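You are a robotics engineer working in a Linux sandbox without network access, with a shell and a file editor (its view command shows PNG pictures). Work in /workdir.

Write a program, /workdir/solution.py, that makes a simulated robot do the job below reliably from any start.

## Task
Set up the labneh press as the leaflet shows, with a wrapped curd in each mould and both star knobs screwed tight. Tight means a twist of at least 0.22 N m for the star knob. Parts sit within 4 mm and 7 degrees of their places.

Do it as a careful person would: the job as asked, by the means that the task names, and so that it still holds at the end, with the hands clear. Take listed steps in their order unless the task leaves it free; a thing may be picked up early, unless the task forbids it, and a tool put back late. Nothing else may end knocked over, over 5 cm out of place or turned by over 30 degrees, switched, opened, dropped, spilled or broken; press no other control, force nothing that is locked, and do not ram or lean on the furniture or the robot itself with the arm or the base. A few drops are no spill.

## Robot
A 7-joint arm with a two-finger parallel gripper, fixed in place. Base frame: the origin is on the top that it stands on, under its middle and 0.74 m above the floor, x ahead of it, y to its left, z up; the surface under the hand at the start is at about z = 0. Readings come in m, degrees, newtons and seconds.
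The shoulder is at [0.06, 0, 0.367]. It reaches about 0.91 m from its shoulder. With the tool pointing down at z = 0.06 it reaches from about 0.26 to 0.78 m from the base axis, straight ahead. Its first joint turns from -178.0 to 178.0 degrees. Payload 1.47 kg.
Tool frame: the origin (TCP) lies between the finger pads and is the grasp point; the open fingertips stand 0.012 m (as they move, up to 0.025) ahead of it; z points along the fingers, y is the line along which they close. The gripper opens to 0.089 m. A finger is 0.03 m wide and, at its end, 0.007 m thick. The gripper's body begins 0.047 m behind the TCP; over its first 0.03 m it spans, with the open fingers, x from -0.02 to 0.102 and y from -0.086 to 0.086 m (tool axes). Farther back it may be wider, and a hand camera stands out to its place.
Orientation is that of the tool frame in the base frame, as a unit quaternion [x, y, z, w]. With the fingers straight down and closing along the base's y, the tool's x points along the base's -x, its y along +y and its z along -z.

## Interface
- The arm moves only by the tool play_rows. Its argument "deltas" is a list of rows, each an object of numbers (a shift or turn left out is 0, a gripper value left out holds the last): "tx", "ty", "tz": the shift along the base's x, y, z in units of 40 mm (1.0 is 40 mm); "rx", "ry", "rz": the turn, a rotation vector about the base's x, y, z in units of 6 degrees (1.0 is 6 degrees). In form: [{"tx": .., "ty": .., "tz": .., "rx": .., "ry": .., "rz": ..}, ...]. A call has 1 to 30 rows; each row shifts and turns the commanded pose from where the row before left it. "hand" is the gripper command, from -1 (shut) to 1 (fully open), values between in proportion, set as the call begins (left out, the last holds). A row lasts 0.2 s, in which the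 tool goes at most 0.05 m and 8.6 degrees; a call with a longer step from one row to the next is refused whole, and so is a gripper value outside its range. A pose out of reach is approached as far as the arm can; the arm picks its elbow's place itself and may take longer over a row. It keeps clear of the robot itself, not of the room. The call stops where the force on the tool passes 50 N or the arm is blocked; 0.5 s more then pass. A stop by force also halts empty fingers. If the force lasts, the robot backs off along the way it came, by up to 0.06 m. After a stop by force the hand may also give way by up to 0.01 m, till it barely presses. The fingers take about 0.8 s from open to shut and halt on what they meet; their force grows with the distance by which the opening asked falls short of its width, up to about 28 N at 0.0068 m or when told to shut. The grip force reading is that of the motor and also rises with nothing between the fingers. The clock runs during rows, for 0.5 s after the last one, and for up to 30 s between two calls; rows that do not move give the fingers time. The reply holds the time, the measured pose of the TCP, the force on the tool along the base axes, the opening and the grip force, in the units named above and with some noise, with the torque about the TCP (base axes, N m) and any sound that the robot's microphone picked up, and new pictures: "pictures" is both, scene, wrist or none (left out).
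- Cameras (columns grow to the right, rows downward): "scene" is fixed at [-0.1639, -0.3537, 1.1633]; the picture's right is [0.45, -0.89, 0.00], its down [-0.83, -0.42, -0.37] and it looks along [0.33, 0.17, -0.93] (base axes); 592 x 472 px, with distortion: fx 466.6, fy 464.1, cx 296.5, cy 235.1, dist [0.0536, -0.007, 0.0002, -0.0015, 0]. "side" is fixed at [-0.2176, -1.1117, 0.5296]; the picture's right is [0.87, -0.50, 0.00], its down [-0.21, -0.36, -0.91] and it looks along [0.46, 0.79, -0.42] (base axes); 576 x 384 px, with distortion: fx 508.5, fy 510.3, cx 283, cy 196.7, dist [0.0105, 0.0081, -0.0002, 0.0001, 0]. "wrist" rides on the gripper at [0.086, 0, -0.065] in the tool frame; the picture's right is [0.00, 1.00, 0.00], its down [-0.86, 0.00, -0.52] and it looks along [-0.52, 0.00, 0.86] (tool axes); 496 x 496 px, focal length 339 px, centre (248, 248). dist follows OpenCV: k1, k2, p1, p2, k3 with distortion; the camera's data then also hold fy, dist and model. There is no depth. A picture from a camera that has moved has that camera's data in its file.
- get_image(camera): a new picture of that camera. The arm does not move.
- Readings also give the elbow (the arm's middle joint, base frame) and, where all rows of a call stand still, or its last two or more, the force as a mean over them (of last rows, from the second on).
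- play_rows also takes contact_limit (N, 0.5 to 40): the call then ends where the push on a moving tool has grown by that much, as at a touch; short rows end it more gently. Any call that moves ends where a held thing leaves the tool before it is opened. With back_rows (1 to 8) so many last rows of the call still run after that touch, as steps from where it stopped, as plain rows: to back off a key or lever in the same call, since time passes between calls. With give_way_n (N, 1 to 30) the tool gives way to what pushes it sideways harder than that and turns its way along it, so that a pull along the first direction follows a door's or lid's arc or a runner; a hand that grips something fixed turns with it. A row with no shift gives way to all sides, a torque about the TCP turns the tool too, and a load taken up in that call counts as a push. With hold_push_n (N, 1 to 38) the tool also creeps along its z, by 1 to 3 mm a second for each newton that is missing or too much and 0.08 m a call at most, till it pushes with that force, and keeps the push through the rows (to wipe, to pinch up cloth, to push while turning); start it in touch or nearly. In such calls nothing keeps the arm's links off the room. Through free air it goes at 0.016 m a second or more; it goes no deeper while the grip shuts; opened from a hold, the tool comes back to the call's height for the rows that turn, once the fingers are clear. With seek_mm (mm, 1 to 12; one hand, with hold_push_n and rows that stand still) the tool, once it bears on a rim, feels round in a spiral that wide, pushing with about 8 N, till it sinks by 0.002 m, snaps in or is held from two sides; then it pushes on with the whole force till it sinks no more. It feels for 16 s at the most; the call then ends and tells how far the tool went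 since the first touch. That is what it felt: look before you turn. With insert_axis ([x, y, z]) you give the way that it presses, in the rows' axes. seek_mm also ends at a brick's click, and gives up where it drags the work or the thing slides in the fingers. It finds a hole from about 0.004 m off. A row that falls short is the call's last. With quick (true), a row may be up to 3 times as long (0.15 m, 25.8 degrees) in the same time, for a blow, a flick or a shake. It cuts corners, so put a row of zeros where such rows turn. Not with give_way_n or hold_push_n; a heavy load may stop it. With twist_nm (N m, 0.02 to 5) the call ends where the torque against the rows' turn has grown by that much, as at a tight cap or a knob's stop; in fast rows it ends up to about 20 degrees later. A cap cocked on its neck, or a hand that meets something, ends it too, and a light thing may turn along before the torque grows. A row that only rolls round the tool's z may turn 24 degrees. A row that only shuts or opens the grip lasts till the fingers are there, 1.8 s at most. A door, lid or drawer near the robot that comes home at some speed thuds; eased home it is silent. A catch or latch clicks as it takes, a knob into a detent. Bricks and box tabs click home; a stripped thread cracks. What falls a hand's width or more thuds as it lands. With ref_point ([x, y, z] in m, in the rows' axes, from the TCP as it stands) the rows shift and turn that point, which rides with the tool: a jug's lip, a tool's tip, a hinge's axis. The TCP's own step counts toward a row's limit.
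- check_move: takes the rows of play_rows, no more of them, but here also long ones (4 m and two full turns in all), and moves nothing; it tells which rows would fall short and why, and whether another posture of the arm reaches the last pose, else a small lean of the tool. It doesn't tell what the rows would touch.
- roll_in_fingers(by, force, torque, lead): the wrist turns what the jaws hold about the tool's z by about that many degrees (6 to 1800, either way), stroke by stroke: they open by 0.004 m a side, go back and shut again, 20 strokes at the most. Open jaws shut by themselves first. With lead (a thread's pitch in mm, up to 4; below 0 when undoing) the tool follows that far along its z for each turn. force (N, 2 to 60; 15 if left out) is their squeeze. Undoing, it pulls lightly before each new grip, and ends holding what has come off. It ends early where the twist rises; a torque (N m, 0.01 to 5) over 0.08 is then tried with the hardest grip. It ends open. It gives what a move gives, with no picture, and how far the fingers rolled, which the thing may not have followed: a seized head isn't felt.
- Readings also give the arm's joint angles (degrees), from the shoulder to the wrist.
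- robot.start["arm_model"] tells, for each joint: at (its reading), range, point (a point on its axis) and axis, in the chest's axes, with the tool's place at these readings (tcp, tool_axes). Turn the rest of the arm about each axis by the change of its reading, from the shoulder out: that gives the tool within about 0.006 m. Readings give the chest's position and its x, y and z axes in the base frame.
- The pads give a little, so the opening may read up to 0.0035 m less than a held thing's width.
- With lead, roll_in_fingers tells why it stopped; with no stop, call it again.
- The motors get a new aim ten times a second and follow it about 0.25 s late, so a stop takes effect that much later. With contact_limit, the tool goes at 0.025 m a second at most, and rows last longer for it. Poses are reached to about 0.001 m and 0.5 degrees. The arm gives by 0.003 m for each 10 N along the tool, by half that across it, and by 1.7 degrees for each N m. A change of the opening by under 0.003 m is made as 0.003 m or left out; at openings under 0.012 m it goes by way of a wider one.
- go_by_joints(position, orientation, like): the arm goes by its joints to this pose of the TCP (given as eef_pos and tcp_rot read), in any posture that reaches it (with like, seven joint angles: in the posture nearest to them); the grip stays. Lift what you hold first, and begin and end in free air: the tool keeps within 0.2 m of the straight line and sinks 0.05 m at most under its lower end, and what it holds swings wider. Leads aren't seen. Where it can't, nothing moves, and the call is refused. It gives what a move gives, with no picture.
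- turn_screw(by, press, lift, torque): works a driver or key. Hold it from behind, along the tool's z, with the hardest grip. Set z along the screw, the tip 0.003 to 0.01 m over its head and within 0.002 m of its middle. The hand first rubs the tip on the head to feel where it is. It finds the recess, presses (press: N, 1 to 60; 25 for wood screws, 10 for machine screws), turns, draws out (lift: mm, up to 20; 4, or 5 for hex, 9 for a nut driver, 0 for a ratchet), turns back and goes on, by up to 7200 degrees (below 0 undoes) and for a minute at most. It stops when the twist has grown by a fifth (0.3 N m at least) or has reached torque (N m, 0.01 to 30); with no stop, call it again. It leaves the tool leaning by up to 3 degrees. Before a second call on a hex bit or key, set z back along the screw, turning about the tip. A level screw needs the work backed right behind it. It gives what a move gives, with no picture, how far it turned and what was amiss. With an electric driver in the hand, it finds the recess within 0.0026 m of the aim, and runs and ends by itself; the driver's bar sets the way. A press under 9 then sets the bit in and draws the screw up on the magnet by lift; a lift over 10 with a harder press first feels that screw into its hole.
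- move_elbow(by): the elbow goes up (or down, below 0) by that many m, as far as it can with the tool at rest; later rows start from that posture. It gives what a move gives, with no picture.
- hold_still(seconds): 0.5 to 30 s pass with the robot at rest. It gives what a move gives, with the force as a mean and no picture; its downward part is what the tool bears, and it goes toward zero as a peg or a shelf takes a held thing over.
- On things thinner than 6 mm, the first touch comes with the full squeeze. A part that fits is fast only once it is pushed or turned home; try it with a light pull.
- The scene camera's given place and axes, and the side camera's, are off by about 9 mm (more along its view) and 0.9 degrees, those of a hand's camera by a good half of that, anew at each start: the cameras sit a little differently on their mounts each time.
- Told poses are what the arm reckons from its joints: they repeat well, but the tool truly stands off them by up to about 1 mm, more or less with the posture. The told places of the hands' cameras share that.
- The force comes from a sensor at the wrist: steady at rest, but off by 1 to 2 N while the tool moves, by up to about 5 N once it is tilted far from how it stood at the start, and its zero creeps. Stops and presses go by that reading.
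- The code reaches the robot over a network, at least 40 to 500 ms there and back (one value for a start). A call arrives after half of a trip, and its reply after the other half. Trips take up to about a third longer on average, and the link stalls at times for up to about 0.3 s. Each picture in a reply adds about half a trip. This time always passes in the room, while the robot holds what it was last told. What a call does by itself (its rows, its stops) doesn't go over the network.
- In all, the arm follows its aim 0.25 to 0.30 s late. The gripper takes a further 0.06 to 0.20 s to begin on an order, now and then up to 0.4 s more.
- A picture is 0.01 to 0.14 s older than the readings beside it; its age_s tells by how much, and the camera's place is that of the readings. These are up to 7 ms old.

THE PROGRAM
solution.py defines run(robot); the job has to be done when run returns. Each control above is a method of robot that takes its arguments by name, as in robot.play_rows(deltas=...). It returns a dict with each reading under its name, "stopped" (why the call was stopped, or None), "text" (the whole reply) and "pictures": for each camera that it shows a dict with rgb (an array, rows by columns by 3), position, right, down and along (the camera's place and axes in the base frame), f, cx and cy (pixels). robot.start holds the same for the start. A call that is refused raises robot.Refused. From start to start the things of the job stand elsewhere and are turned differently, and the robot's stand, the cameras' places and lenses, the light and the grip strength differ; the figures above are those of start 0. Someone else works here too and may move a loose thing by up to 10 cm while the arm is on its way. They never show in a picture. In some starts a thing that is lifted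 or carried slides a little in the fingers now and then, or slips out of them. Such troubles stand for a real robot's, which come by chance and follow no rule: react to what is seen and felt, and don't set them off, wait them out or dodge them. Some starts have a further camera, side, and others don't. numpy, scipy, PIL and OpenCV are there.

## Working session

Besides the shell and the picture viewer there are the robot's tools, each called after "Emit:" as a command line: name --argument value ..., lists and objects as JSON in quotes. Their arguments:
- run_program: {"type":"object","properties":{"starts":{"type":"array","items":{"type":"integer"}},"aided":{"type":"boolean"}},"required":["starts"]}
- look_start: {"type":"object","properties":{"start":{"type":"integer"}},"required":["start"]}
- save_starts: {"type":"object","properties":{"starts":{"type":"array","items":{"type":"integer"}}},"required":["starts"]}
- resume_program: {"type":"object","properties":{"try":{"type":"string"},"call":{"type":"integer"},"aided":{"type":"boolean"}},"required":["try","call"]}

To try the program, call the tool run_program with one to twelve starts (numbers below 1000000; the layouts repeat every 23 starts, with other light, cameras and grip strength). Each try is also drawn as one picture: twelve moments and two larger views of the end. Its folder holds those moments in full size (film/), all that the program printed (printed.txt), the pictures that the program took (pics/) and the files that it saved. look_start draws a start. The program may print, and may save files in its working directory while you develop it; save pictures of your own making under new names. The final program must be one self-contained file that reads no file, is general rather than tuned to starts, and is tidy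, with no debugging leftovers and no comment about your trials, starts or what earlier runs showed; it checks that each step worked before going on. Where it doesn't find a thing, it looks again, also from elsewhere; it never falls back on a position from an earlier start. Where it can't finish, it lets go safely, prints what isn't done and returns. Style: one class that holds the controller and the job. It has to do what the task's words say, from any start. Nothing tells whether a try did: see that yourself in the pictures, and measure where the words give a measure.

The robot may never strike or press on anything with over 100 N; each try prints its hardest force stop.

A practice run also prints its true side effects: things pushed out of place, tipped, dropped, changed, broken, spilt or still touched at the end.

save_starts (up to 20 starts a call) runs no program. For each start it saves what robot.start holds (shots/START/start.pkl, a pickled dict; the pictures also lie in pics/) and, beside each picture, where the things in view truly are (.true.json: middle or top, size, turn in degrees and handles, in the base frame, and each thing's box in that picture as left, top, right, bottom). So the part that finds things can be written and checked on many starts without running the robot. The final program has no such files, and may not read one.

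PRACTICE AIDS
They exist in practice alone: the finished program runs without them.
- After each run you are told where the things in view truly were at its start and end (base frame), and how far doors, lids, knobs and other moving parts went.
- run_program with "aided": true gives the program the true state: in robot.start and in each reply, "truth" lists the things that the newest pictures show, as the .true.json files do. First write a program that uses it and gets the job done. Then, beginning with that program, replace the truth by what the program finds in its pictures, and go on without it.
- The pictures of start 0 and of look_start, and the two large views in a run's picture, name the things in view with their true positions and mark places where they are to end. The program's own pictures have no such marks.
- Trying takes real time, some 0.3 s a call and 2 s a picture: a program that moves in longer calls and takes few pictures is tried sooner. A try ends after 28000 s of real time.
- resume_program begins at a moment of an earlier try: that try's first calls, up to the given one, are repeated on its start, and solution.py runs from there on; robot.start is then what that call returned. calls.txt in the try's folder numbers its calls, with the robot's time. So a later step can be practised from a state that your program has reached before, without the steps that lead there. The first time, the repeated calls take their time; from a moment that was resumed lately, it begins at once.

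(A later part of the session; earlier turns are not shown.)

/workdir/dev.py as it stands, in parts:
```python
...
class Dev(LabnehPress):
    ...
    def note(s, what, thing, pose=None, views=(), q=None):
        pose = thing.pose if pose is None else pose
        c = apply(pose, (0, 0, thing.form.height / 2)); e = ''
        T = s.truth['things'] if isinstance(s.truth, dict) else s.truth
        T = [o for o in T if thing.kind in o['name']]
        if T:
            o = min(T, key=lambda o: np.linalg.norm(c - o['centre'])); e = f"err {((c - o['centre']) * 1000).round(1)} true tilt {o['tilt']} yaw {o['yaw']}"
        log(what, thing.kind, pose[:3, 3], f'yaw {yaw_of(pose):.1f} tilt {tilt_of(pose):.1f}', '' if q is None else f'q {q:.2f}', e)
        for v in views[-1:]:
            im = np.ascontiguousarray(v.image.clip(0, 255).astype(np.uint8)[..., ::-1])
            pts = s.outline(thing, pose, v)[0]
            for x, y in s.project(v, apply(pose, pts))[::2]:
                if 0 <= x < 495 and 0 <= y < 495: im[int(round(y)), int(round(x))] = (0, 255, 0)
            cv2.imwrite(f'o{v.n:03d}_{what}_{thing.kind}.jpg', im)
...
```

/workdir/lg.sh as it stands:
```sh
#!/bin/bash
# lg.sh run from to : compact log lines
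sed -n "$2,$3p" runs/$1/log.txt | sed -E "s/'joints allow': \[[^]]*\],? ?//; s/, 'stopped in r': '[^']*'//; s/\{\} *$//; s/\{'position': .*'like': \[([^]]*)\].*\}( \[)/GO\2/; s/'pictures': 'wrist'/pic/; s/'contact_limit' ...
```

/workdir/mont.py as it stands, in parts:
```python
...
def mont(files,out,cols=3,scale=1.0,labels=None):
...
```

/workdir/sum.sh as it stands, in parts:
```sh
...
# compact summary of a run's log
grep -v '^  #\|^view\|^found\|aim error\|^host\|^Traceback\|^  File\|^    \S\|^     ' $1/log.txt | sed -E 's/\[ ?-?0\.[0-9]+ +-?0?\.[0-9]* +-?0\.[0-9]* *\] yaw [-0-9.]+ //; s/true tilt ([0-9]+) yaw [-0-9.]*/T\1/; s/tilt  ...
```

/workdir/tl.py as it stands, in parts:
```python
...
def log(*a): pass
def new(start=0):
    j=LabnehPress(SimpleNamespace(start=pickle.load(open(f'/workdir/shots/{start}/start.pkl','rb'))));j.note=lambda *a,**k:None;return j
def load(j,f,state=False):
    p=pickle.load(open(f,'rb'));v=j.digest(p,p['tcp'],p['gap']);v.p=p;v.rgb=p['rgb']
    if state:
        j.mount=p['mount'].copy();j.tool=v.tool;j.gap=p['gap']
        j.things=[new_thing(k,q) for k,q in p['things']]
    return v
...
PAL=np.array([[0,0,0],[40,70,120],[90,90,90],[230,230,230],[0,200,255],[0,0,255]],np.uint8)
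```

```bash
cd /workdir; ./lg.sh 021_start25 1 45 220; echo; ./lg.sh 021_start39 1 50 220
```

```text
 #2 t4 play16 [0.0401 -0.3792 0.3593] F [0.2 -0.1 0.2] g 0.0887 0.0 q [-87 -19 -5 130 -2 68 1] 
 #4 t11 play28 [0.4954 0.0771 0.384] F [0.0 -0.5 0.2] g 0.0887 0.0 q [-30 -28 36 136 24 47 -18] 
 #5 t15 play20 [0.1447 0.4771 0.4012] F [0.4 -0.5 0.1] g 0.0887 0.0 q [24 -34 51 138 50 36 -35] 
 #6 t16 play1 {pic} [0.1448 0.4771 0.4011] F [0.3 -0.5 0.0] g 0.0887 0.0 q [24 -34 51 138 50 36 -35] 
view 1
 #8 t20 play14 [0.4572 0.278 0.3995] F [0.1 -0.4 -0.2] g 0.0887 0.2 q [-8 -28 41 139 37 30 -27] 
 #9 t21 play1 {pic} [0.4572 0.2781 0.3996] F [0.2 -0.4 -0.2] g 0.0887 0.2 q [-8 -28 41 139 37 30 -27] 
view 2
 #11 t25 play14 [0.5374 -0.084 0.4] F [0.1 -0.1 -0.1] g 0.0887 0.1 q [-40 -24 29 140 24 26 -17] 
 #12 t26 play1 {pic} [0.5374 -0.0839 0.3998] F [0.1 0.0 -0.1] g 0.0887 0.0 q [-40 -24 29 140 24 27 -17] 
view 3
 #14 t30 play14 [0.338 -0.3969 0.3994] F [0.1 -0.1 -0.2] g 0.0887 0.1 q [-68 -22 13 141 12 24 -9] 
 #15 t30 play1 {pic} [0.3382 -0.3968 0.3996] F [0.0 -0.1 -0.3] g 0.0887 0.0 q [-68 -22 13 141 12 24 -9] 
view 4
 #17 t34 play14 [-0.024 -0.4778 0.3996] F [0.1 -0.2 0.1] g 0.0887 0.1 q [-100 -21 0 142 0 23 1] 
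 #18 t35 play1 {pic} [-0.0239 -0.4778 0.3996] F [0.0 -0.1 0.2] g 0.0887 0.0 q [-100 -21 0 142 0 23 1] 
view 5
 #20 t38 play9 [0.0601 -0.3306 0.33] F [0.2 -0.3 0.2] g 0.0887 0.1 q [-93 -36 3 151 2 55 -2] 
 #21 t39 play1 {pic} [0.0601 -0.3307 0.33] F [0.1 -0.4 0.2] g 0.0887 0.1 q [-93 -36 3 151 2 55 -2] 
view 6
 #23 t43 play13 [0.33 -0.189 0.33] F [0.0 -0.3 0.0] g 0.0887 0.1 q [-59 -39 21 151 16 57 -14] 
 #24 t44 play1 {pic} [0.3299 -0.189 0.3299] F [0.1 -0.2 -0.1] g 0.0887 0.1 q [-59 -39 21 151 16 57 -14] 
view 7
 #26 t47 play11 [0.3852 0.0575 0.3303] F [0.1 -0.5 0.0] g 0.0887 0.0 q [-17 -40 24 151 19 58 -16] 
 #27 t48 play1 {pic} [0.3852 0.0574 0.3303] F [0.2 -0.5 0.0] g 0.0887 0.1 q [-17 -40 24 151 19 58 -16] 
view 8
 #29 t51 play12 [0.2251 0.2853 0.3297] F [0.2 -0.3 0.2] g 0.0887 0.1 q [16 -46 38 150 32 63 -27] 
 #30 t52 play1 {pic} [0.2251 0.2853 0.3297] F [0.1 -0.3 0.2] g 0.0887 0.1 q [16 -46 38 150 32 63 -27] 
view 9
Traceback (most recent call last):
 File "solution.py" line 1464 in run
 job.run()
 ~~~~~~~^^
 File "solution.py" line 1391 in run
 self.assemble()
 ~~~~~~~~~~~~~^^
 File "solution.py" line 1362 in assemble
 self.survey()
 ~~~~~~~~~~~^^
 File "solution.py" line 877 in survey
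 self.find_table(views)
 ~~~~~~~~~~~~~~~^^^^^^^
 File "solution.py" line 487 in find_table
 points = grid[labels == 1 + stats[1: cv2.CC_STAT_AREA].argmax()][: :2].astype(np.float32)
 ~~~~~~~~~~~~~~~~~~~~~~~~~~~~~~~~~~^^

 #2 t6 play26 [0.4103 0.1462 0.3607] F [-0.2 0.2 -0.5] g 0.0888 0.1 q [43 -20 -18 130 -7 69 6] 
 #4 t11 play18 [0.1443 0.4773 0.3992] F [-0.7 -0.1 -0.6] g 0.0888 0.1 q [76 -21 4 142 4 24 -3] 
 #5 t12 play1 {pic} [0.1444 0.4773 0.3992] F [-0.6 0.0 -0.6] g 0.0888 0.1 q [76 -21 4 142 4 24 -3] 
view 1
 #7 t16 play14 [0.4571 0.2785 0.4004] F [-0.6 -0.6 -0.7] g 0.0888 0.1 q [46 -22 -10 141 -9 24 7] 
 #8 t17 play1 {pic} [0.457 0.2786 0.4004] F [-0.5 -0.4 -1.0] g 0.0888 0.1 q [46 -22 -10 141 -9 24 7] 
view 2
 #10 t21 play14 [0.5376 -0.0843 0.4007] F [0.4 -0.6 -0.6] g 0.0888 0.1 q [16 -23 -25 140 -20 26 14] 
 #11 t22 play1 {pic} [0.5376 -0.0842 0.4005] F [0.6 -0.6 -0.7] g 0.0888 0.0 q [16 -23 -25 140 -20 26 14] 
view 3
 #13 t26 play14 [0.3385 -0.3973 0.4005] F [0.5 -0.6 0.2] g 0.0888 0.1 q [-15 -27 -38 139 -35 29 26] 
 #14 t27 play1 {pic} [0.3384 -0.3973 0.4005] F [0.6 -0.4 0.3] g 0.0888 0.0 q [-15 -27 -38 139 -35 29 26] 
view 4
 #16 t31 play14 [-0.0239 -0.478 0.4001] F [0.5 -0.4 0.6] g 0.0888 0.1 q [-47 -32 -49 138 -46 34 33] 
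 #17 t32 play1 {pic} [-0.0238 -0.478 0.4001] F [0.7 -0.4 0.8] g 0.0888 0.0 q [-47 -32 -49 138 -46 34 33] 
view 5
 #19 t36 play9 [0.0596 -0.3298 0.33] F [0.0 -0.2 0.4] g 0.0888 0.2 q [-87 -37 -2 152 -2 55 2] 
 #20 t37 play1 {pic} [0.0596 -0.3298 0.33] F [0.0 -0.1 0.3] g 0.0888 0.0 q [-87 -37 -2 152 -2 55 2] 
view 6
 #22 t41 play13 [0.3306 -0.189 0.3299] F [0.1 -0.3 -0.1] g 0.0888 0.1 q [-52 -37 15 151 12 56 -10] 
 #23 t42 play1 {pic} [0.3305 -0.1891 0.3299] F [0.4 0.0 0.3] g 0.0888 0.0 q [-52 -37 15 151 12 56 -10] 
view 7
 #25 t45 play11 [0.3845 0.0571 0.3303] F [0.0 -0.1 0.1] g 0.0888 0.0 q [-15 -39 22 151 17 57 -14] 
 #26 t46 play1 {pic} [0.3845 0.0571 0.3303] F [-0.3 0.1 0.1] g 0.0888 0.0 q [-15 -39 22 151 17 57 -14] 
view 8
 #28 t50 play12 [0.225 0.2859 0.3303] F [-0.1 -0.3 -0.5] g 0.0888 0.0 q [18 -46 36 150 31 62 -26] 
 #29 t51 play1 {pic} [0.2251 0.2859 0.3302] F [-0.1 -0.2 -0.4] g 0.0888 0.1 q [18 -46 36 150 31 62 -26] 
view 9
 #31 t62 play28 [0.1451 -0.2478 0.2554] F [-0.3 0.2 0.0] g 0.0888 0.1 q [-57 -41 -15 163 -12 56 43] 
 #32 t63 play7 [0.1421 -0.2488 0.2542] F [0.1 0.1 0.2] g 0.0888 0.0 q [-57 -41 -15 163 -12 56 43] {'out of reach': "row 1 (row 1: the arm would meet the robot's body; short by 0.022 m an" }
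 #33 t64 play8 {cl: 12} [0.1423 -0.2487 0.2565] F [0.2 0.4 0.2] g 0.0888 0.0 q [-57 -41 -15 163 -12 56 43] {'out of reach': "row 2 (row 2: the arm would meet the robot's body; short by 0.004 m an" }
 #34 t65 play6 [0.1423 -0.2487 0.2564] F [0.3 0.2 0.3] g 0.0888 0.1 q [-57 -41 -15 163 -12 56 43] {'out of reach': "row 1 (row 1: the arm would meet the robot's body; short by 0.017 m an" }
END
```

```bash
cd /workdir && for s in 1 40; do grep -n 'TROUBLE\|centre\|calibrated\|seek\|====\|^knob' runs/021_start$s/log.txt | sed -E 's/ +/ /g; s/true tilt/T/; s/tilt 0.0//' | cut -c1-110; echo; done
```

```text
47:calibrated 5 0.91
63:==== install tray state 47
103:==== install mould state 72
118: centre -1.16 0.96
140:==== install mould state 95
151: centre -0.08 0.96
172:==== install curd state 112
192:TROUBLE the curd has slipped from the fingers
275:==== install curd state 187
319:==== install plunger state 216
352:==== install plunger state 235
358:TROUBLE the plunger is not where it was
416:==== install bar state 282
446: #301 t674 play3 {'hold_push_n': 6, 'seek_mm': 4, 'insert_axis': [0, 0, -1]} [0.1854, -0.218, 0.1333] F [-
447: seek [ 0.83 0.9 -0.6 ]
454:==== install collar state 304
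487:==== install collar state 323
535:==== install knob state 357
596:knob knob [ 0.1757 -0.2985 0.1422] yaw 48.7  q 0.63 err [0.7 0.5 1.2] T 0 yaw 18.0
606:knob knob [ 0.1756 -0.2986 0.1417] yaw -131.3  q 0.58 err [0.6 0.4 0.7] T 0 yaw -162.0
615:knob knob [ 0.1755 -0.2987 0.1409] yaw 48.7  q 0.58 err [0.5 0.3 0.9] T 0 yaw 18.0
626:knob knob [ 0.1755 -0.2987 0.1403] yaw -131.4  q 0.58 err [0.5 0.3 1.3] T 0 yaw -162.0
635:knob knob [ 0.1754 -0.2987 0.1397] yaw 48.6  q 0.58 err [0.4 0.3 0.7] T 0 yaw 18.0
644:knob knob [ 0.1753 -0.2986 0.1392] yaw -131.2  q 0.57 err [0.3 0.4 1.2] T 0 yaw -162.0
655:knob knob [ 0.1753 -0.2987 0.1386] yaw 48.6  q 0.56 err [0.3 0.3 1.6] T 0 yaw 18.0
664:knob knob [ 0.1753 -0.2988 0.138 ] yaw -131.0  q 0.57 err [0.3 0.2 1. ] T 0 yaw -162.0
675:knob knob [ 0.1754 -0.2987 0.1373] yaw 48.8  q 0.58 err [0.4 0.3 1.3] T 0 yaw 18.0
684:knob knob [ 0.1752 -0.2989 0.1364] yaw -131.2  q 0.56 err [0.2 0.1 0.4] T 0 yaw -162.0
694:knob knob [ 0.1754 -0.2987 0.1358] yaw 48.6  q 0.58 err [0.4 0.3 0.8] T 0 yaw 18.0
705:knob knob [ 0.1753 -0.2987 0.1353] yaw -131.5  q 0.59 err [0.3 0.3 1.3] T 0 yaw -162.0
706:==== install knob state 481
707:TROUBLE the knob is out of reach
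732:TROUBLE the knob is out of reach
888:knob knob [ 0.1976 -0.0997 0.1433] yaw 83.7  q 0.62 err [-0.4 0.3 1.3] T 0 yaw 53.0
898:knob knob [ 0.1976 -0.0998 0.1426] yaw -36.4  q 0.55 err [-0.4 0.2 0.6] T 0 yaw -67.0
909:knob knob [ 0.1975 -0.0998 0.1423] yaw -156.4  q 0.55 err [-0.5 0.2 1.3] T 0 yaw 173.0
918:knob knob [ 0.1974 -0.0998 0.1419] yaw 83.6  q 0.54 err [-0.6 0.2 0.9] T 0 yaw 53.0
927:knob knob [ 0.1977 -0.0997 0.1416] yaw -36.5  q 0.55 err [-0.3 0.3 1.6] T 0 yaw -67.0
936:knob knob [ 0.1978 -0.0997 0.1412] yaw -156.3  q 0.56 err [-0.2 0.3 1.2] T 0 yaw 173.0
945:knob knob [ 0.1977 -0.0999 0.1406] yaw 83.9  q 0.54 err [-0.3 0.1 0.6] T 0 yaw 53.0
956:knob knob [ 0.1975 -0.0997 0.1404] yaw -36.2  q 0.55 err [-0.5 0.3 1.4] T 0 yaw -67.0
966:knob knob [ 0.1976 -0.0997 0.14 ] yaw -156.7  q 0.54 err [-0.4 0.3 1. ] T 0 yaw 173.0
975:knob knob [ 0.1976 -0.0997 0.1396] yaw 83.3  q 0.55 err [-0.4 0.3 1.6] T 0 yaw 52.0
984:knob knob [ 0.1978 -0.0997 0.1391] yaw -36.8  q 0.55 err [-0.2 0.3 1.1] T 0 yaw -68.0
995:knob knob [ 0.1976 -0.0998 0.1387] yaw -157.1  q 0.55 err [-0.4 0.2 0.7] T 0 yaw 172.0
1004:knob knob [ 0.1977 -0.0998 0.1383] yaw 83.2  q 0.52 err [-0.3 0.2 1.3] T 0 yaw 52.0
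1013:knob knob [ 0.1978 -0.0998 0.1378] yaw -36.5  q 0.53 err [-0.2 0.2 0.8] T 0 yaw -68.0
1024:knob knob [ 0.1975 -0.0998 0.1375] yaw -157.2  q 0.55 err [-0.5 0.2 1.5] T 0 yaw 172.0
1035:knob knob [ 0.1976 -0.0998 0.137 ] yaw 83.1  q 0.54 err [-0.4 0.2 1. ] T 0 yaw 52.0
1046:knob knob [ 0.1977 -0.0998 0.1365] yaw -37.0  q 0.52 err [-0.3 0.2 1.5] T 0 yaw -68.0
1055:knob knob [ 0.1977 -0.0999 0.1366] yaw -37.1  q 0.63 err [-0.3 0.1 1.6] T 0 yaw -68.0
1066:knob knob [ 0.1976 -0.0997 0.1363] yaw -156.9  q 0.54 err [-0.4 0.3 1.3] T 0 yaw 172.0
1075:knob knob [ 0.1976 -0.0998 0.1359] yaw 83.4  q 0.57 err [-0.4 0.2 0.9] T 0 yaw 53.0
1102:knob knob [ 0.1752 -0.2983 0.1353] yaw -131.4  q 0.63 err [ 0.2 -0.3 1.3] T 0 yaw -162.0
1132:knob knob [ 0.1977 -0.0999 0.1355] yaw -36.3  q 0.63 err [-0.3 0.1 1.5] T 0 yaw -67.0
1160:knob knob [ 0.1748 -0.2985 0.1353] yaw -158.4  q 0.59 err [-0.2 -0.5 1.3] T 0 yaw 171.0

51:calibrated 6 0.92
67:==== install tray state 51
104:==== install mould state 75
118: centre -0.07 0.9
141:==== install mould state 98
152: centre 0.06 0.93
175:==== install curd state 117
214:==== install curd state 143
249:==== install plunger state 164
282:==== install plunger state 183
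315:==== install bar state 202
348: #223 t483 play3 {'hold_push_n': 6, 'seek_mm': 4, 'insert_axis': [0, 0, -1]} [0.1254, -0.3034, 0.1417] F [
349: seek [ 0.44 -0.62 7.98]
379:==== install collar state 237
412:==== install collar state 256
463:==== install knob state 295
512:knob knob [ 0.1359 -0.3808 0.1419] yaw -22.3  q 0.58 err [-0.1 0.2 -0.1] T 0 yaw -172.0
524:knob knob [ 0.1356 -0.3808 0.1415] yaw 157.9  q 0.53 err [-0.4 0.2 0.5] T 0 yaw 8.0
533:knob knob [ 0.136 -0.3808 0.1409] yaw -22.3  q 0.54 err [ 0. 0.2 -0.1] T 0 yaw -172.0
542:knob knob [ 0.1359 -0.3807 0.1405] yaw 157.7  q 0.54 err [-0.1 0.3 0.5] T 0 yaw 8.0
553:knob knob [ 0.1361 -0.3808 0.1398] yaw -22.6  q 0.54 err [ 0.1 0.2 -0.2] T 0 yaw -173.0
562:knob knob [ 0.136 -0.3809 0.1392] yaw 157.2  q 0.55 err [-0. 0.1 0.2] T 0 yaw 7.0
573:knob knob [ 0.1356 -0.3807 0.1384] yaw -22.6  q 0.54 err [-0.4 0.3 0.4] T 0 yaw -173.0
582:knob knob [ 0.1359 -0.3809 0.1379] yaw 157.8  q 0.53 err [-0.1 0.1 -0.1] T 0 yaw 8.0
593:knob knob [ 0.1358 -0.3808 0.1372] yaw -21.9  q 0.53 err [-0.2 0.2 0.2] T 0 yaw -172.0
602:knob knob [ 0.1357 -0.3809 0.1365] yaw 157.9  q 0.53 err [-0.3 0.1 0.5] T 0 yaw 8.0
611:knob knob [ 0.1356 -0.381 0.1359] yaw -22.0  q 0.51 err [-0.4 0. -0.1] T 0 yaw -172.0
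620:knob knob [ 0.1357 -0.3808 0.1355] yaw 157.9  q 0.51 err [-0.3 0.2 0.5] T 0 yaw 8.0
629:knob knob [ 0.1357 -0.3807 0.1347] yaw -22.0  q 0.54 err [-0.3 0.3 -0.3] T 0 yaw -172.0
630:==== install knob state 412
690:knob knob [ 0.1102 -0.1825 0.1411] yaw -22.4  q 0.60 err [0.2 0.5 0.1] T 0 yaw -173.0
702:knob knob [ 0.11 -0.1827 0.1409] yaw 157.0  q 0.56 err [ 0. -0.7 0.9] T 0 yaw 7.0
711:knob knob [ 0.1104 -0.1824 0.1399] yaw -23.3  q 0.57 err [ 0.4 -0.4 -0.1] T 0 yaw -173.0
721:knob knob [ 0.1104 -0.1826 0.1394] yaw 156.8  q 0.55 err [ 0.4 -0.6 0.4] T 0 yaw 7.0
732:knob knob [ 0.1105 -0.1825 0.1389] yaw -23.4  q 0.54 err [ 0.5 -0.5 -0.1] T 0 yaw -173.0
743:knob knob [ 0.1103 -0.1824 0.1382] yaw 156.5  q 0.56 err [ 0.3 -0.4 0.2] T 0 yaw 6.0
754:knob knob [ 0.1105 -0.1826 0.1375] yaw -23.4  q 0.56 err [ 0.5 -0.6 0.5] T 0 yaw -174.0
763:knob knob [ 0.1105 -0.1827 0.1369] yaw 156.7  q 0.55 err [ 0.5 -0.7 -0.1] T 0 yaw 6.0
772:knob knob [ 0.1101 -0.1825 0.1363] yaw -23.5  q 0.55 err [ 0.1 -0.5 0.3] T 0 yaw -174.0
783:knob knob [ 0.1103 -0.1825 0.1357] yaw 156.6  q 0.53 err [ 0.3 -0.5 0.7] T 0 yaw 7.0
792:knob knob [ 0.1103 -0.1824 0.1352] yaw -23.1  q 0.53 err [ 0.3 -0.4 0.2] T 0 yaw -173.0
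801:knob knob [ 0.1103 -0.1826 0.1345] yaw 156.6  q 0.54 err [ 0.3 -0.6 0.5] T 0 yaw 7.0
814:knob knob [ 0.1106 -0.1826 0.1341] yaw 90.6  q 0.61 err [-0.4 -0.6 0.1] T 0 yaw -60.0
852:knob knob [ 0.1357 -0.3809 0.1348] yaw -22.1  q 0.59 err [-0.3 0.1 -0.2] T 0 yaw -172.0
864:knob knob [ 0.1356 -0.3808 0.1344] yaw 160.4  q 0.53 err [-0.4 0.2 0.4] T 0 yaw 70.0
898:knob knob [ 0.1104 -0.1824 0.1342] yaw 90.4  q 0.61 err [-0.6 -0.4 0.2] T 0 yaw -59.0
```

```bash
cd /workdir && cat > /tmp/t3.py <<'EOF'
import os; os.chdir('/workdir'); import sys,re; sys.path.insert(0,'/workdir')
from tl import *
j=new(25); ims=[]
for n in (1,3,4,7):
    v=load(j,f'runs/021_start25/v{n:03d}.pkl'); print(j.wood_tone, np.median(v.rgb.reshape(-1,3),0))
    ims+= [np.ascontiguousarray(v.rgb[...,::-1])]
    ims+= [PAL[v.aground]]
mont(ims,'/tmp/a.png',4,0.6)
EOF
python3 /tmp/t3.py
```

```text
[0.26 0.23 4.5 ] [53. 71. 73.]
[0.26 0.23 4.5 ] [65. 71. 67.]
[0.26 0.23 4.5 ] [64. 66. 59.]
[0.26 0.23 4.5 ] [55. 59. 51.]
```

View /tmp/a.png

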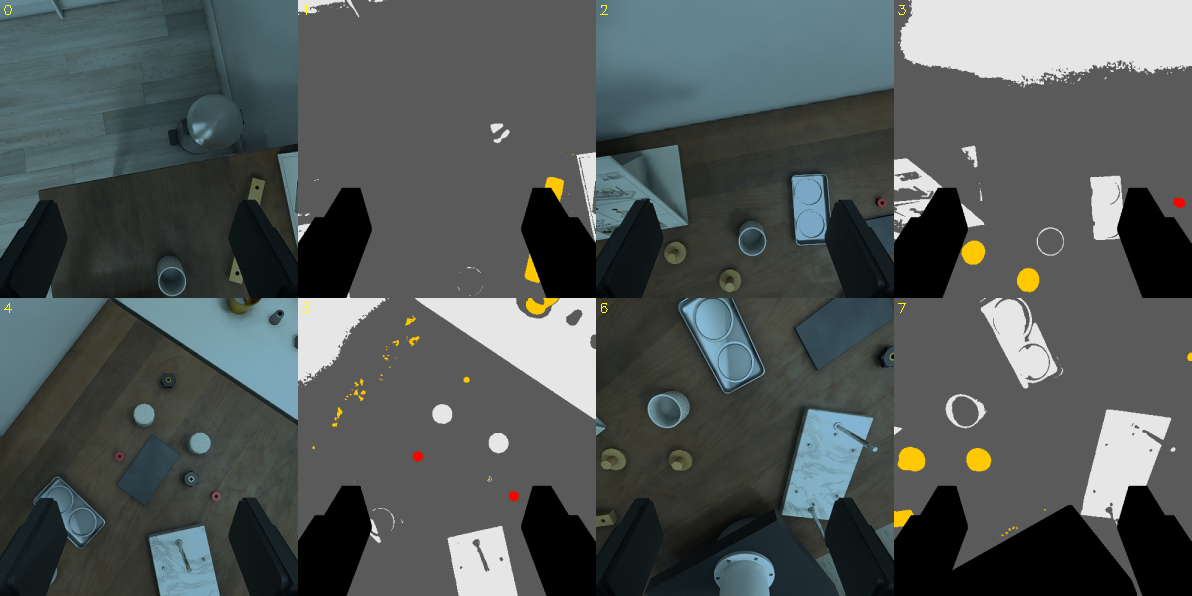

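```bash
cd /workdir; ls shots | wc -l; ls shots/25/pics
```

```text
40
000_scene.json
000_scene.png
000_scene.true.json
000_side.json
000_side.png
000_side.true.json
000_wrist.json
000_wrist.png
000_wrist.true.json
```

Emit:
save_starts --starts '[100,101,102,103,104,105,106,107,108,109,110,111,112,113,114,115,116,117,118,119]'

```text
shots/100: start.pkl, pics/000_scene.true.json, pics/000_wrist.true.json, pics/000_side.true.json
shots/101: start.pkl, pics/000_scene.true.json, pics/000_wrist.true.json, pics/000_side.true.json
shots/102: start.pkl, pics/000_scene.true.json, pics/000_wrist.true.json, pics/000_side.true.json
shots/103: start.pkl, pics/000_scene.true.json, pics/000_wrist.true.json, pics/000_side.true.json
shots/104: start.pkl, pics/000_scene.true.json, pics/000_wrist.true.json, pics/000_side.true.json
shots/105: start.pkl, pics/000_scene.true.json, pics/000_wrist.true.json, pics/000_side.true.json
shots/106: start.pkl, pics/000_scene.true.json, pics/000_wrist.true.json, pics/000_side.true.json
shots/107: start.pkl, pics/000_scene.true.json, pics/000_wrist.true.json, pics/000_side.true.json
shots/108: start.pkl, pics/000_scene.true.json, pics/000_wrist.true.json, pics/000_side.true.json
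shots/109: start.pkl, pics/000_scene.true.json, pics/000_wrist.true.json, pics/000_side.true.json
shots/110: start.pkl, pics/000_scene.true.json, pics/000_wrist.true.json, pics/000_side.true.json
shots/111: start.pkl, pics/000_scene.true.json, pics/000_wrist.true.json, pics/000_side.true.json
shots/112: start.pkl, pics/000_scene.true.json, pics/000_wrist.true.json, pics/000_side.true.json
shots/113: start.pkl, pics/000_scene.true.json, pics/000_wrist.true.json, pics/000_side.true.json
shots/114: start.pkl, pics/000_scene.true.json, pics/000_wrist.true.json, pics/000_side.true.json
shots/115: start.pkl, pics/000_scene.true.json, pics/000_wrist.true.json, pics/000_side.true.json
shots/116: start.pkl, pics/000_scene.true.json, pics/000_wrist.true.json, pics/000_side.true.json
shots/117: start.pkl, pics/000_scene.true.json, pics/000_wrist.true.json, pics/000_side.true.json
shots/118: start.pkl, pics/000_scene.true.json, pics/000_wrist.true.json, pics/000_side.true.json
shots/119: start.pkl, pics/000_scene.true.json, pics/000_wrist.true.json, pics/000_side.true.json
```

Emit:
save_starts --starts '[120,121,122,123,124,125,126,127,128,129,130,131,132,133,134,135,136,137,138,139]'

```text
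shots/120: start.pkl, pics/000_scene.true.json, pics/000_wrist.true.json, pics/000_side.true.json
shots/121: start.pkl, pics/000_scene.true.json, pics/000_wrist.true.json, pics/000_side.true.json
shots/122: start.pkl, pics/000_scene.true.json, pics/000_wrist.true.json, pics/000_side.true.json
shots/123: start.pkl, pics/000_scene.true.json, pics/000_wrist.true.json, pics/000_side.true.json
shots/124: start.pkl, pics/000_scene.true.json, pics/000_wrist.true.json, pics/000_side.true.json
shots/125: start.pkl, pics/000_scene.true.json, pics/000_wrist.true.json, pics/000_side.true.json
shots/126: start.pkl, pics/000_scene.true.json, pics/000_wrist.true.json, pics/000_side.true.json
shots/127: start.pkl, pics/000_scene.true.json, pics/000_wrist.true.json, pics/000_side.true.json
shots/128: start.pkl, pics/000_scene.true.json, pics/000_wrist.true.json, pics/000_side.true.json
shots/129: start.pkl, pics/000_scene.true.json, pics/000_wrist.true.json, pics/000_side.true.json
shots/130: start.pkl, pics/000_scene.true.json, pics/000_wrist.true.json, pics/000_side.true.json
shots/131: start.pkl, pics/000_scene.true.json, pics/000_wrist.true.json, pics/000_side.true.json
shots/132: start.pkl, pics/000_scene.true.json, pics/000_wrist.true.json, pics/000_side.true.json
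shots/133: start.pkl, pics/000_scene.true.json, pics/000_wrist.true.json, pics/000_side.true.json
shots/134: start.pkl, pics/000_scene.true.json, pics/000_wrist.true.json, pics/000_side.true.json
shots/135: start.pkl, pics/000_scene.true.json, pics/000_wrist.true.json, pics/000_side.true.json
shots/136: start.pkl, pics/000_scene.true.json, pics/000_wrist.true.json, pics/000_side.true.json
shots/137: start.pkl, pics/000_scene.true.json, pics/000_wrist.true.json, pics/000_side.true.json
shots/138: start.pkl, pics/000_scene.true.json, pics/000_wrist.true.json, pics/000_side.true.json
shots/139: start.pkl, pics/000_scene.true.json, pics/000_wrist.true.json, pics/000_side.true.json
```

```bash
cd /workdir && cat > /tmp/t4.py <<'EOF'
import os; os.chdir('/workdir'); import sys,re; sys.path.insert(0,'/workdir')
from tl import *
S=list(range(40))+list(range(100,140))
ims=[cv2.imread(f'shots/{s}/pics/000_wrist.png') for s in S]
mont(ims,'/tmp/a.png',12,0.25)
R=[]
for s,im in zip(S,ims):
    l=np.log(cv2.GaussianBlur(im[...,::-1].astype(np.float32),(0,0),1)+4); t=np.dstack([l[...,0]-l[...,1],l[...,1]-l[...,2],l.mean(2)])
    m=np.median(t[:330,60:440].reshape(-1,3),0)
    g=im.astype(np.float32).mean(2); n=np.median(abs(g-cv2.GaussianBlur(g,(0,0),1.5)))
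    R.append((s,*m,n))
R=np.array(R); 
for r in R[np.argsort(R[:,1])]: print('%d:%.2f,%.2f,%.1f,n%.1f'%tuple(r),end='  ')
EOF
python3 /tmp/t4.py
```

```text
25:-0.05,0.09,4.2,n0.9  100:0.08,0.10,4.8,n1.3  10:0.18,0.18,4.6,n1.4  114:0.19,0.19,4.6,n1.0  1:0.21,0.23,4.7,n1.3  11:0.22,0.22,4.4,n1.1  35:0.22,0.20,4.8,n0.9  33:0.23,0.14,4.7,n0.9  107:0.23,0.25,4.6,n0.9  13:0.23,0.21,4.5,n1.4  108:0.23,0.23,4.5,n1.1  134:0.23,0.17,4.5,n1.4  36:0.24,0.24,4.6,n0.7  0:0.24,0.16,4.6,n1.5  32:0.24,0.19,4.6,n0.9  29:0.24,0.27,4.3,n1.5  110:0.24,0.22,4.4,n1.2  115:0.24,0.21,4.5,n1.6  27:0.24,0.21,4.6,n1.5  5:0.24,0.23,4.5,n1.1  111:0.25,0.24,4.8,n1.5  37:0.25,0.18,4.6,n1.1  120:0.25,0.22,4.5,n0.6  23:0.25,0.23,4.5,n1.7  129:0.25,0.28,4.4,n1.1  102:0.25,0.21,4.6,n1.5  125:0.26,0.28,4.7,n0.8  109:0.26,0.24,4.8,n1.4  20:0.26,0.25,4.5,n1.5  103:0.26,0.23,4.4,n0.8  38:0.26,0.24,4.6,n1.0  126:0.26,0.23,4.6,n0.6  12:0.26,0.21,4.8,n0.8  28:0.26,0.23,4.7,n0.8  15:0.26,0.21,4.6,n1.1  136:0.26,0.23,4.7,n0.8  117:0.26,0.26,4.6,n0.8  127:0.26,0.18,4.5,n0.8  21:0.27,0.23,4.7,n0.9  130:0.27,0.23,4.4,n0.9  131:0.27,0.24,4.6,n1.5  119:0.27,0.25,4.6,n1.1  105:0.27,0.25,4.6,n1.1  3:0.27,0.25,4.7,n1.6  101:0.27,0.28,4.6,n1.2  24:0.28,0.26,4.6,n0.9  34:0.28,0.30,4.7,n0.7  118:0.28,0.24,4.5,n1.1  18:0.28,0.24,4.7,n1.1  138:0.28,0.26,4.6,n1.6  135:0.28,0.22,4.5,n1.0  2:0.28,0.24,4.6,n1.3  106:0.29,0.29,4.4,n1.2  104:0.29,0.26,4.5,n0.6  123:0.29,0.23,4.6,n1.7  4:0.29,0.24,4.6,n0.7  22:0.29,0.25,4.7,n1.1  39:0.29,0.25,4.7,n0.9  112:0.29,0.28,4.7,n1.2  9:0.29,0.27,4.6,n1.4  7:0.29,0.27,4.6,n1.0  116:0.30,0.27,4.6,n0.9  6:0.30,0.27,4.5,n0.8  122:0.30,0.25,4.7,n1.1  133:0.30,0.32,4.5,n1.3  8:0.31,0.26,4.7,n1.1  17:0.31,0.29,4.6,n1.0  113:0.31,0.26,4.7,n1.3  121:0.31,0.27,4.6,n1.8  139:0.31,0.29,4.7,n0.7  19:0.31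,0.33,4.6,n0.9  124:0.31,0.28,4.6,n1.1  16:0.32,0.28,4.5,n1.3  30:0.32,0.29,4.6,n0.9  137:0.32,0.31,4.6,n0.9  14:0.32,0.27,4.5,n1.4  31:0.32,0.31,4.6,n1.0  132:0.35,0.35,4.6,n0.7  128:0.35,0.33,4.6,n1.6  26:0.36,0.35,4.5,n1.2  
```

View /tmp/a.png

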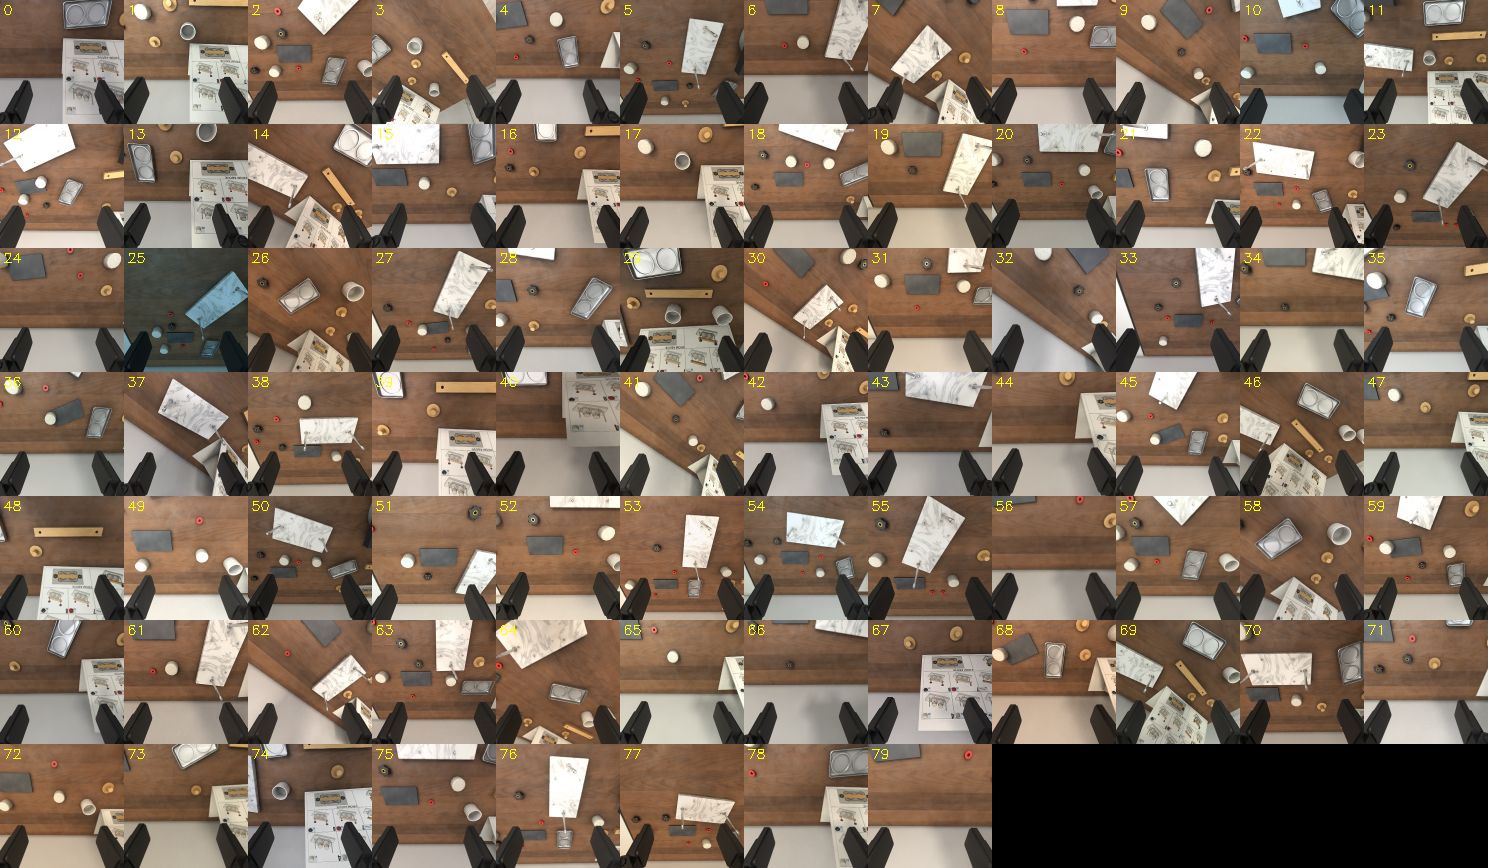

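```bash
cd /workdir && ./lg.sh 021_start1 700 790 170
```

```text
 #479 t1136 play1 {pic} [0.1749 -0.2993 0.1659] F [-0.2 -0.2 -0.5] g 0.0536 0.0 q [-49 -11 -21 158 -8 32 68] 
view 100
 #480 t1140 play11 [0.1749 -0.2988 0.1655] F [0.1 -0.2 -0.2] g 0.0536 0.1 q [-25 -14 -48 158 -19 33 -103] 
 #481 t1141 play1 {pic} [0.1748 -0.2988 0.1655] F [0.2 0.0 -0.3] g 0.0536 0.2 q [-25 -14 -48 158 -19 33 -103] 
view 101
knob knob [ 0.1753 -0.2987 0.1353] yaw -131.5 tilt 0.0 q 0.59 err [0.3 0.3 1.3] true tilt 0 yaw -162.0
==== install knob state 481
TROUBLE the knob is out of reach
 truth [([0.22 -0.552 0.011] 0) ([0.175 -0.299 0.145] 0)] tool [ 0.1748 -0.2988 0.1655]
 #483 t1146 play12 {cl: 12} [0.1749 -0.2995 0.2056] F [0.1 -0.4 -0.2] g 0.0536 0.1 q [-28 -23 -43 156 -22 44 -100] 
 #484 t1148 play1 {hand 1.0} [0.1749 -0.2994 0.2055] F [0.1 -0.4 -0.3] g 0.0884 0.1 q [-28 -23 -43 156 -22 44 -100] 
 #486 t1162 play27 [0.1937 0.0114 0.2455] F [0.1 -0.3 -0.1] g 0.0884 0.0 q [-4 -87 8 180 9 87 12] 
 #487 t1163 play1 {pic} [0.1937 0.0114 0.2455] F [0.1 -0.2 -0.2] g 0.0884 0.0 q [-4 -87 8 180 9 87 12] 
view 102
 #488 check row 26 27 28 29 (row 26: the arm would meet the robot's body; short by 0.024 m and 0.0 degrees; another posture of the arm reaches the last pose)
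 #490 t1170 play21 [0.1742 0.1611 0.2209] F [0.6 -0.6 0.2] g 0.0884 0.1 q [31 -45 25 168 18 66 -15] 
 #491 t1171 play1 {pic} [0.1743 0.1611 0.221] F [0.5 -0.8 0.1] g 0.0884 0.1 q [31 -45 25 168 18 66 -15] 
view 103
 #493 t1190 play14 [0.2405 0.1308 0.2015] F [0.3 -0.2 -0.5] g 0.0884 0.0 q [10 -25 32 159 8 62 18] 
 #494 t1191 play1 {pic} [0.2405 0.1308 0.2015] F [0.4 -0.2 -0.5] g 0.0884 0.0 q [10 -25 32 159 8 62 18] 
view 104
candidate knob [0.0856 0.0549 0. ] yaw 19.1 tilt 0.0 q 0.17 err [-134.4 606.9 0. ] true tilt 0 yaw 32.0
 #496 t1212 play16 [0.1175 0.1315 0.158] F [0.3 -0.2 0.0] g 0.0884 0.0 q [95 -58 -45 181 -40 66 28] 
 #497 t1213 play1 {pic} [0.1176 0.1316 0.1581] F [0.4 -0.2 0.0] g 0.0884 0.0 q [95 -58 -45 181 -40 66 28] 
view 105
 #499 t1231 play11 [0.1576 0.1281 0.1456] F [0.4 -0.2 -0.4] g 0.0884 0.1 q [97 -33 -49 171 -33 58 56] 
 #500 t1232 play1 {pic} [0.1576 0.1281 0.1456] F [0.4 -0.3 -0.4] g 0.0884 0.0 q [97 -33 -49 171 -33 58 56] 
view 106
 #502 t1238 play22 [0.0902 0.1564 0.1466] F [0.5 0.2 0.0] g 0.0884 0.1 q [118 -35 -53 172 -29 57 -8] 
 #503 t1240 play1 {pic} [0.0902 0.1564 0.1465] F [0.5 0.0 -0.1] g 0.0884 0.0 q [118 -35 -53 172 -29 57 -8] 
view 107
study knob [0.0919 0.0467 0.0024] yaw -19.2 tilt 15.8 q 0.30 err [-126.3 596.3 1.9] true tilt 0 yaw 32.0
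TROUBLE the knob is out of reach
 truth [([0.22 -0.552 0.011] 0) ([0.175 -0.299 0.145] 0)] tool [0.0902 0.1564 0.1465]
 #505 t1246 play7 {cl: 12} [0.0901 0.1558 0.167] F [0.4 -0.2 -0.5] g 0.0884 0.1 q [116 -41 -49 171 -28 64 -7] 
 #506 t1247 play1 {hand 1.0} [0.0901 0.1557 0.1669] F [0.2 -0.4 -0.5] g 0.0884 0.1 q [116 -41 -49 171 -28 64 -7] 
 #508 t1259 play28 [0.2311 0.0281 0.2449] F [-0.1 -0.4 -0.1] g 0.0884 0.0 q [42 -78 -34 174 -33 82 53] 
 #509 t1261 play4 [0.198 0.0231 0.245] F [0.6 -0.2 -0.3] g 0.0884 0.0 q [38 -90 -28 178 -28 92 52] 
 #510 t1262 play1 {pic} [0.198 0.0231 0.245] F [0.5 -0.3 -0.1] g 0.0884 0.0 q [38 -90 -28 178 -28 92 52] 
view 108
 #512 t1269 play28 [0.0091 0.1992 0.245] F [0.3 -0.5 -0.4] g 0.0884 0.1 q [127 -59 -24 171 -22 67 -3] 
 #513 t1271 play5 [0.027 0.1336 0.2444] F [0.2 -0.2 -0.6] g 0.0884 0.1 q [121 -88 -19 180 -18 88 -4] 
 #514 t1272 play1 {pic} [0.027 0.1336 0.2444] F [0.3 -0.2 -0.7] g 0.0884 0.1 q [121 -88 -19 180 -18 88 -4] 
view 109
 #516 t1278 play19 [0.1738 0.1713 0.2214] F [0.1 -0.1 -0.5] g 0.0884 0.1 q [92 -47 -37 166 -27 68 24] 
 #517 t1279 play1 {pic} [0.1738 0.1713 0.2214] F [0.0 0.1 -0.6] g 0.0884 0.0 q [92 -47 -37 166 -27 68 24] 
view 110
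candidate knob [-0.0999 -0.1808 0. ] yaw -10.2 tilt 0.0 q 0.16 err [-274.9 118.2 -134. ] true tilt 0 yaw -162.0
 #519 t1297 play28 [0.2617 -0.2483 0.1941] F [0.0 -0.1 -0.5] g 0.0884 0.0 q [18 -33 -70 151 -40 54 62] 
 #520 t1304 play23 [-0.1535 -0.1626 0.1706] F [0.3 -0.6 -0.4] g 0.0884 0.1 q [-106 -28 -44 167 -32 39 81] 
 #521 t1305 play1 {pic} [-0.1536 -0.1626 0.1706] F [0.4 -0.6 -0.5] g 0.0884 0.1 q [-106 -28 -44 167 -32 39 81] 
view 111
 #523 t1312 play24 [-0.0705 -0.2297 0.1707] F [0.0 -0.2 -0.8] g 0.0884 0.1 q [-92 -27 -33 168 -24 37 -41] 
 #524 t1313 play1 {pic} [-0.0705 -0.2297 0.1706] F [0.0 -0.4 -0.8] g 0.0884 0.0 q [-92 -27 -33 168 -24 37 -41] 
view 112
study knob [-0.1044 -0.1749 0.021 ] yaw -113.5 tilt 98.1 q 0.00 err [-287.3 116.6 -125.5] true tilt 0 yaw -162.0
candidate knob [ 0.061 -0.1865 0. ] yaw -0.3 tilt 0.0 q 0.13 err [-114. 112.5 -134. ] true tilt 0 yaw -162.0
 #526 t1341 play21 [0.009 -0.2086 0.17] F [0.2 -0.2 -0.6] g 0.0884 0.1 q [-101 -38 -4 178 -4 40 58] 
 #527 t1343 play1 {pic} [0.009 -0.2086 0.17] F [0.2 -0.3 -0.6] g 0.0884 0.1 q [-101 -38 -4 178 -4 40 58] 
view 113
 #529 t1350 play25 [0.1151 -0.2028 0.17] F [0.4 -0.1 -0.8] g 0.0884 0.2 q [-87 -41 19 178 18 42 -67] 
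 #530 t1351 play1 {pic} [0.1151 -0.2028 0.1699] F [0.3 -0.2 -0.7] g 0.0884 0.0 q [-87 -41 19 178 18 42 -67] 
view 114
 #532 t1356 play16 [0.0647 -0.2703 0.1592] F [0.5 0.2 -0.4] g 0.0884 0.1 q [-115 -13 28 160 9 42 -6] 
 #533 t1358 play1 {pic} [0.0647 -0.2704 0.1592] F [0.4 0.2 -0.6] g 0.0884 0.0 q [-115 -13 28 160 9 42 -6] 
view 115
study knob [ 0.0585 -0.1935 0.01 ] yaw -160.9 tilt 55.9 q 0.00 err [-125.6 104.7 -128.8] true tilt 0 yaw -162.0
candidate knob [ 0.0717 -0.179 -0. ] yaw 9.0 tilt 0.0 q 0.10 err [-103.3 120. -134. ] true tilt 0 yaw -162.0
 #535 t1369 play15 [0.0204 -0.2047 0.1697] F [0.7 -0.6 -0.6] g 0.0884 0.1 q [-120 -44 28 179 28 45 38] 
 #536 t1370 play1 {pic} [0.0205 -0.2047 0.1696] F [0.8 -0.5 -0.5] g 0.0884 0.1 q [-120 -44 28 179 28 45 38] 
view 116
 #538 t1378 play27 [0.1271 -0.192 0.1692] F [0.3 -0.5 -0.5] g 0.0884 0.0 q [-80 -43 15 180 15 43 -64] 
 #539 t1379 play1 {pic} [0.1271 -0.192 0.1692] F [0.4 -0.4 -0.6] g 0.0884 0.1 q [-80 -43 15 180 15 43 -64] 
view 117
 #541 t1384 play17 [0.0801 -0.2619 0.1586] F [0.3 0.0 -0.5] g 0.0884 0.1 q [-107 -14 23 161 8 42 -5] 
 #542 t1385 play1 {pic} [0.0801 -0.2618 0.1586] F [0.3 0.0 -0.4] g 0.0884 0.1 q [-107 -14 23 161 8 42 -5] 
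view 118
study knob [ 0.0733 -0.1814 0.0189] yaw 22.6 tilt 93.6 q 0.00 err [ -90.9 116. -126.8] true tilt 0 yaw -162.0
 #544 t1398 play28 [0.4443 0.0884 0.3011] F [0.6 -0.4 -0.4] g 0.0884 0.0 q [-34 -34 46 149 36 44 -27] 
 #545 t1404 play20 [0.1446 0.4773 0.3992] F [-0.4 -0.6 -1.0] g 0.0884 0.0 q [23 -35 52 138 51 36 -36] 
 #546 t1405 play1 {pic} [0.1446 0.4773 0.3994] F [-0.3 -0.6 -0.9] g 0.0884 0.1 q [23 -35 52 138 51 36 -36] 
view 119
 #548 t1409 play14 [0.4574 0.2785 0.4003] F [-0.2 -0.6 -0.8] g 0.0884 0.0 q [-7 -27 40 139 36 30 -27] 
 #549 t1410 play1 {pic} [0.4573 0.2787 0.4004] F [-0.1 -0.9 -0.7] g 0.0884 0.1 q [-7 -27 40 139 36 30 -27] 
view 120
 #551 t1415 play14 [0.5373 -0.084 0.4003] F [0.9 -0.4 -0.7] g 0.0884 0.1 q [-38 -24 28 140 23 26 -17] 
 #552 t1416 play1 {pic} [0.5373 -0.0838 0.4003] F [1.0 -0.4 -0.5] g 0.0884 0.0 q [-38 -24 28 140 23 26 -17] 
view 121
 #554 t1421 play14 [0.3383 -0.3972 0.4009] F [1.0 -0.4 -0.4] g 0.0884 0.1 q [-70 -22 14 141 12 24 -9] 
 #555 t1422 play1 {pic} [0.3383 -0.3971 0.4007] F [1.0 -0.5 -0.5] g 0.0884 0.0 q [-70 -22 14 141 12 24 -9] 
view 122
```

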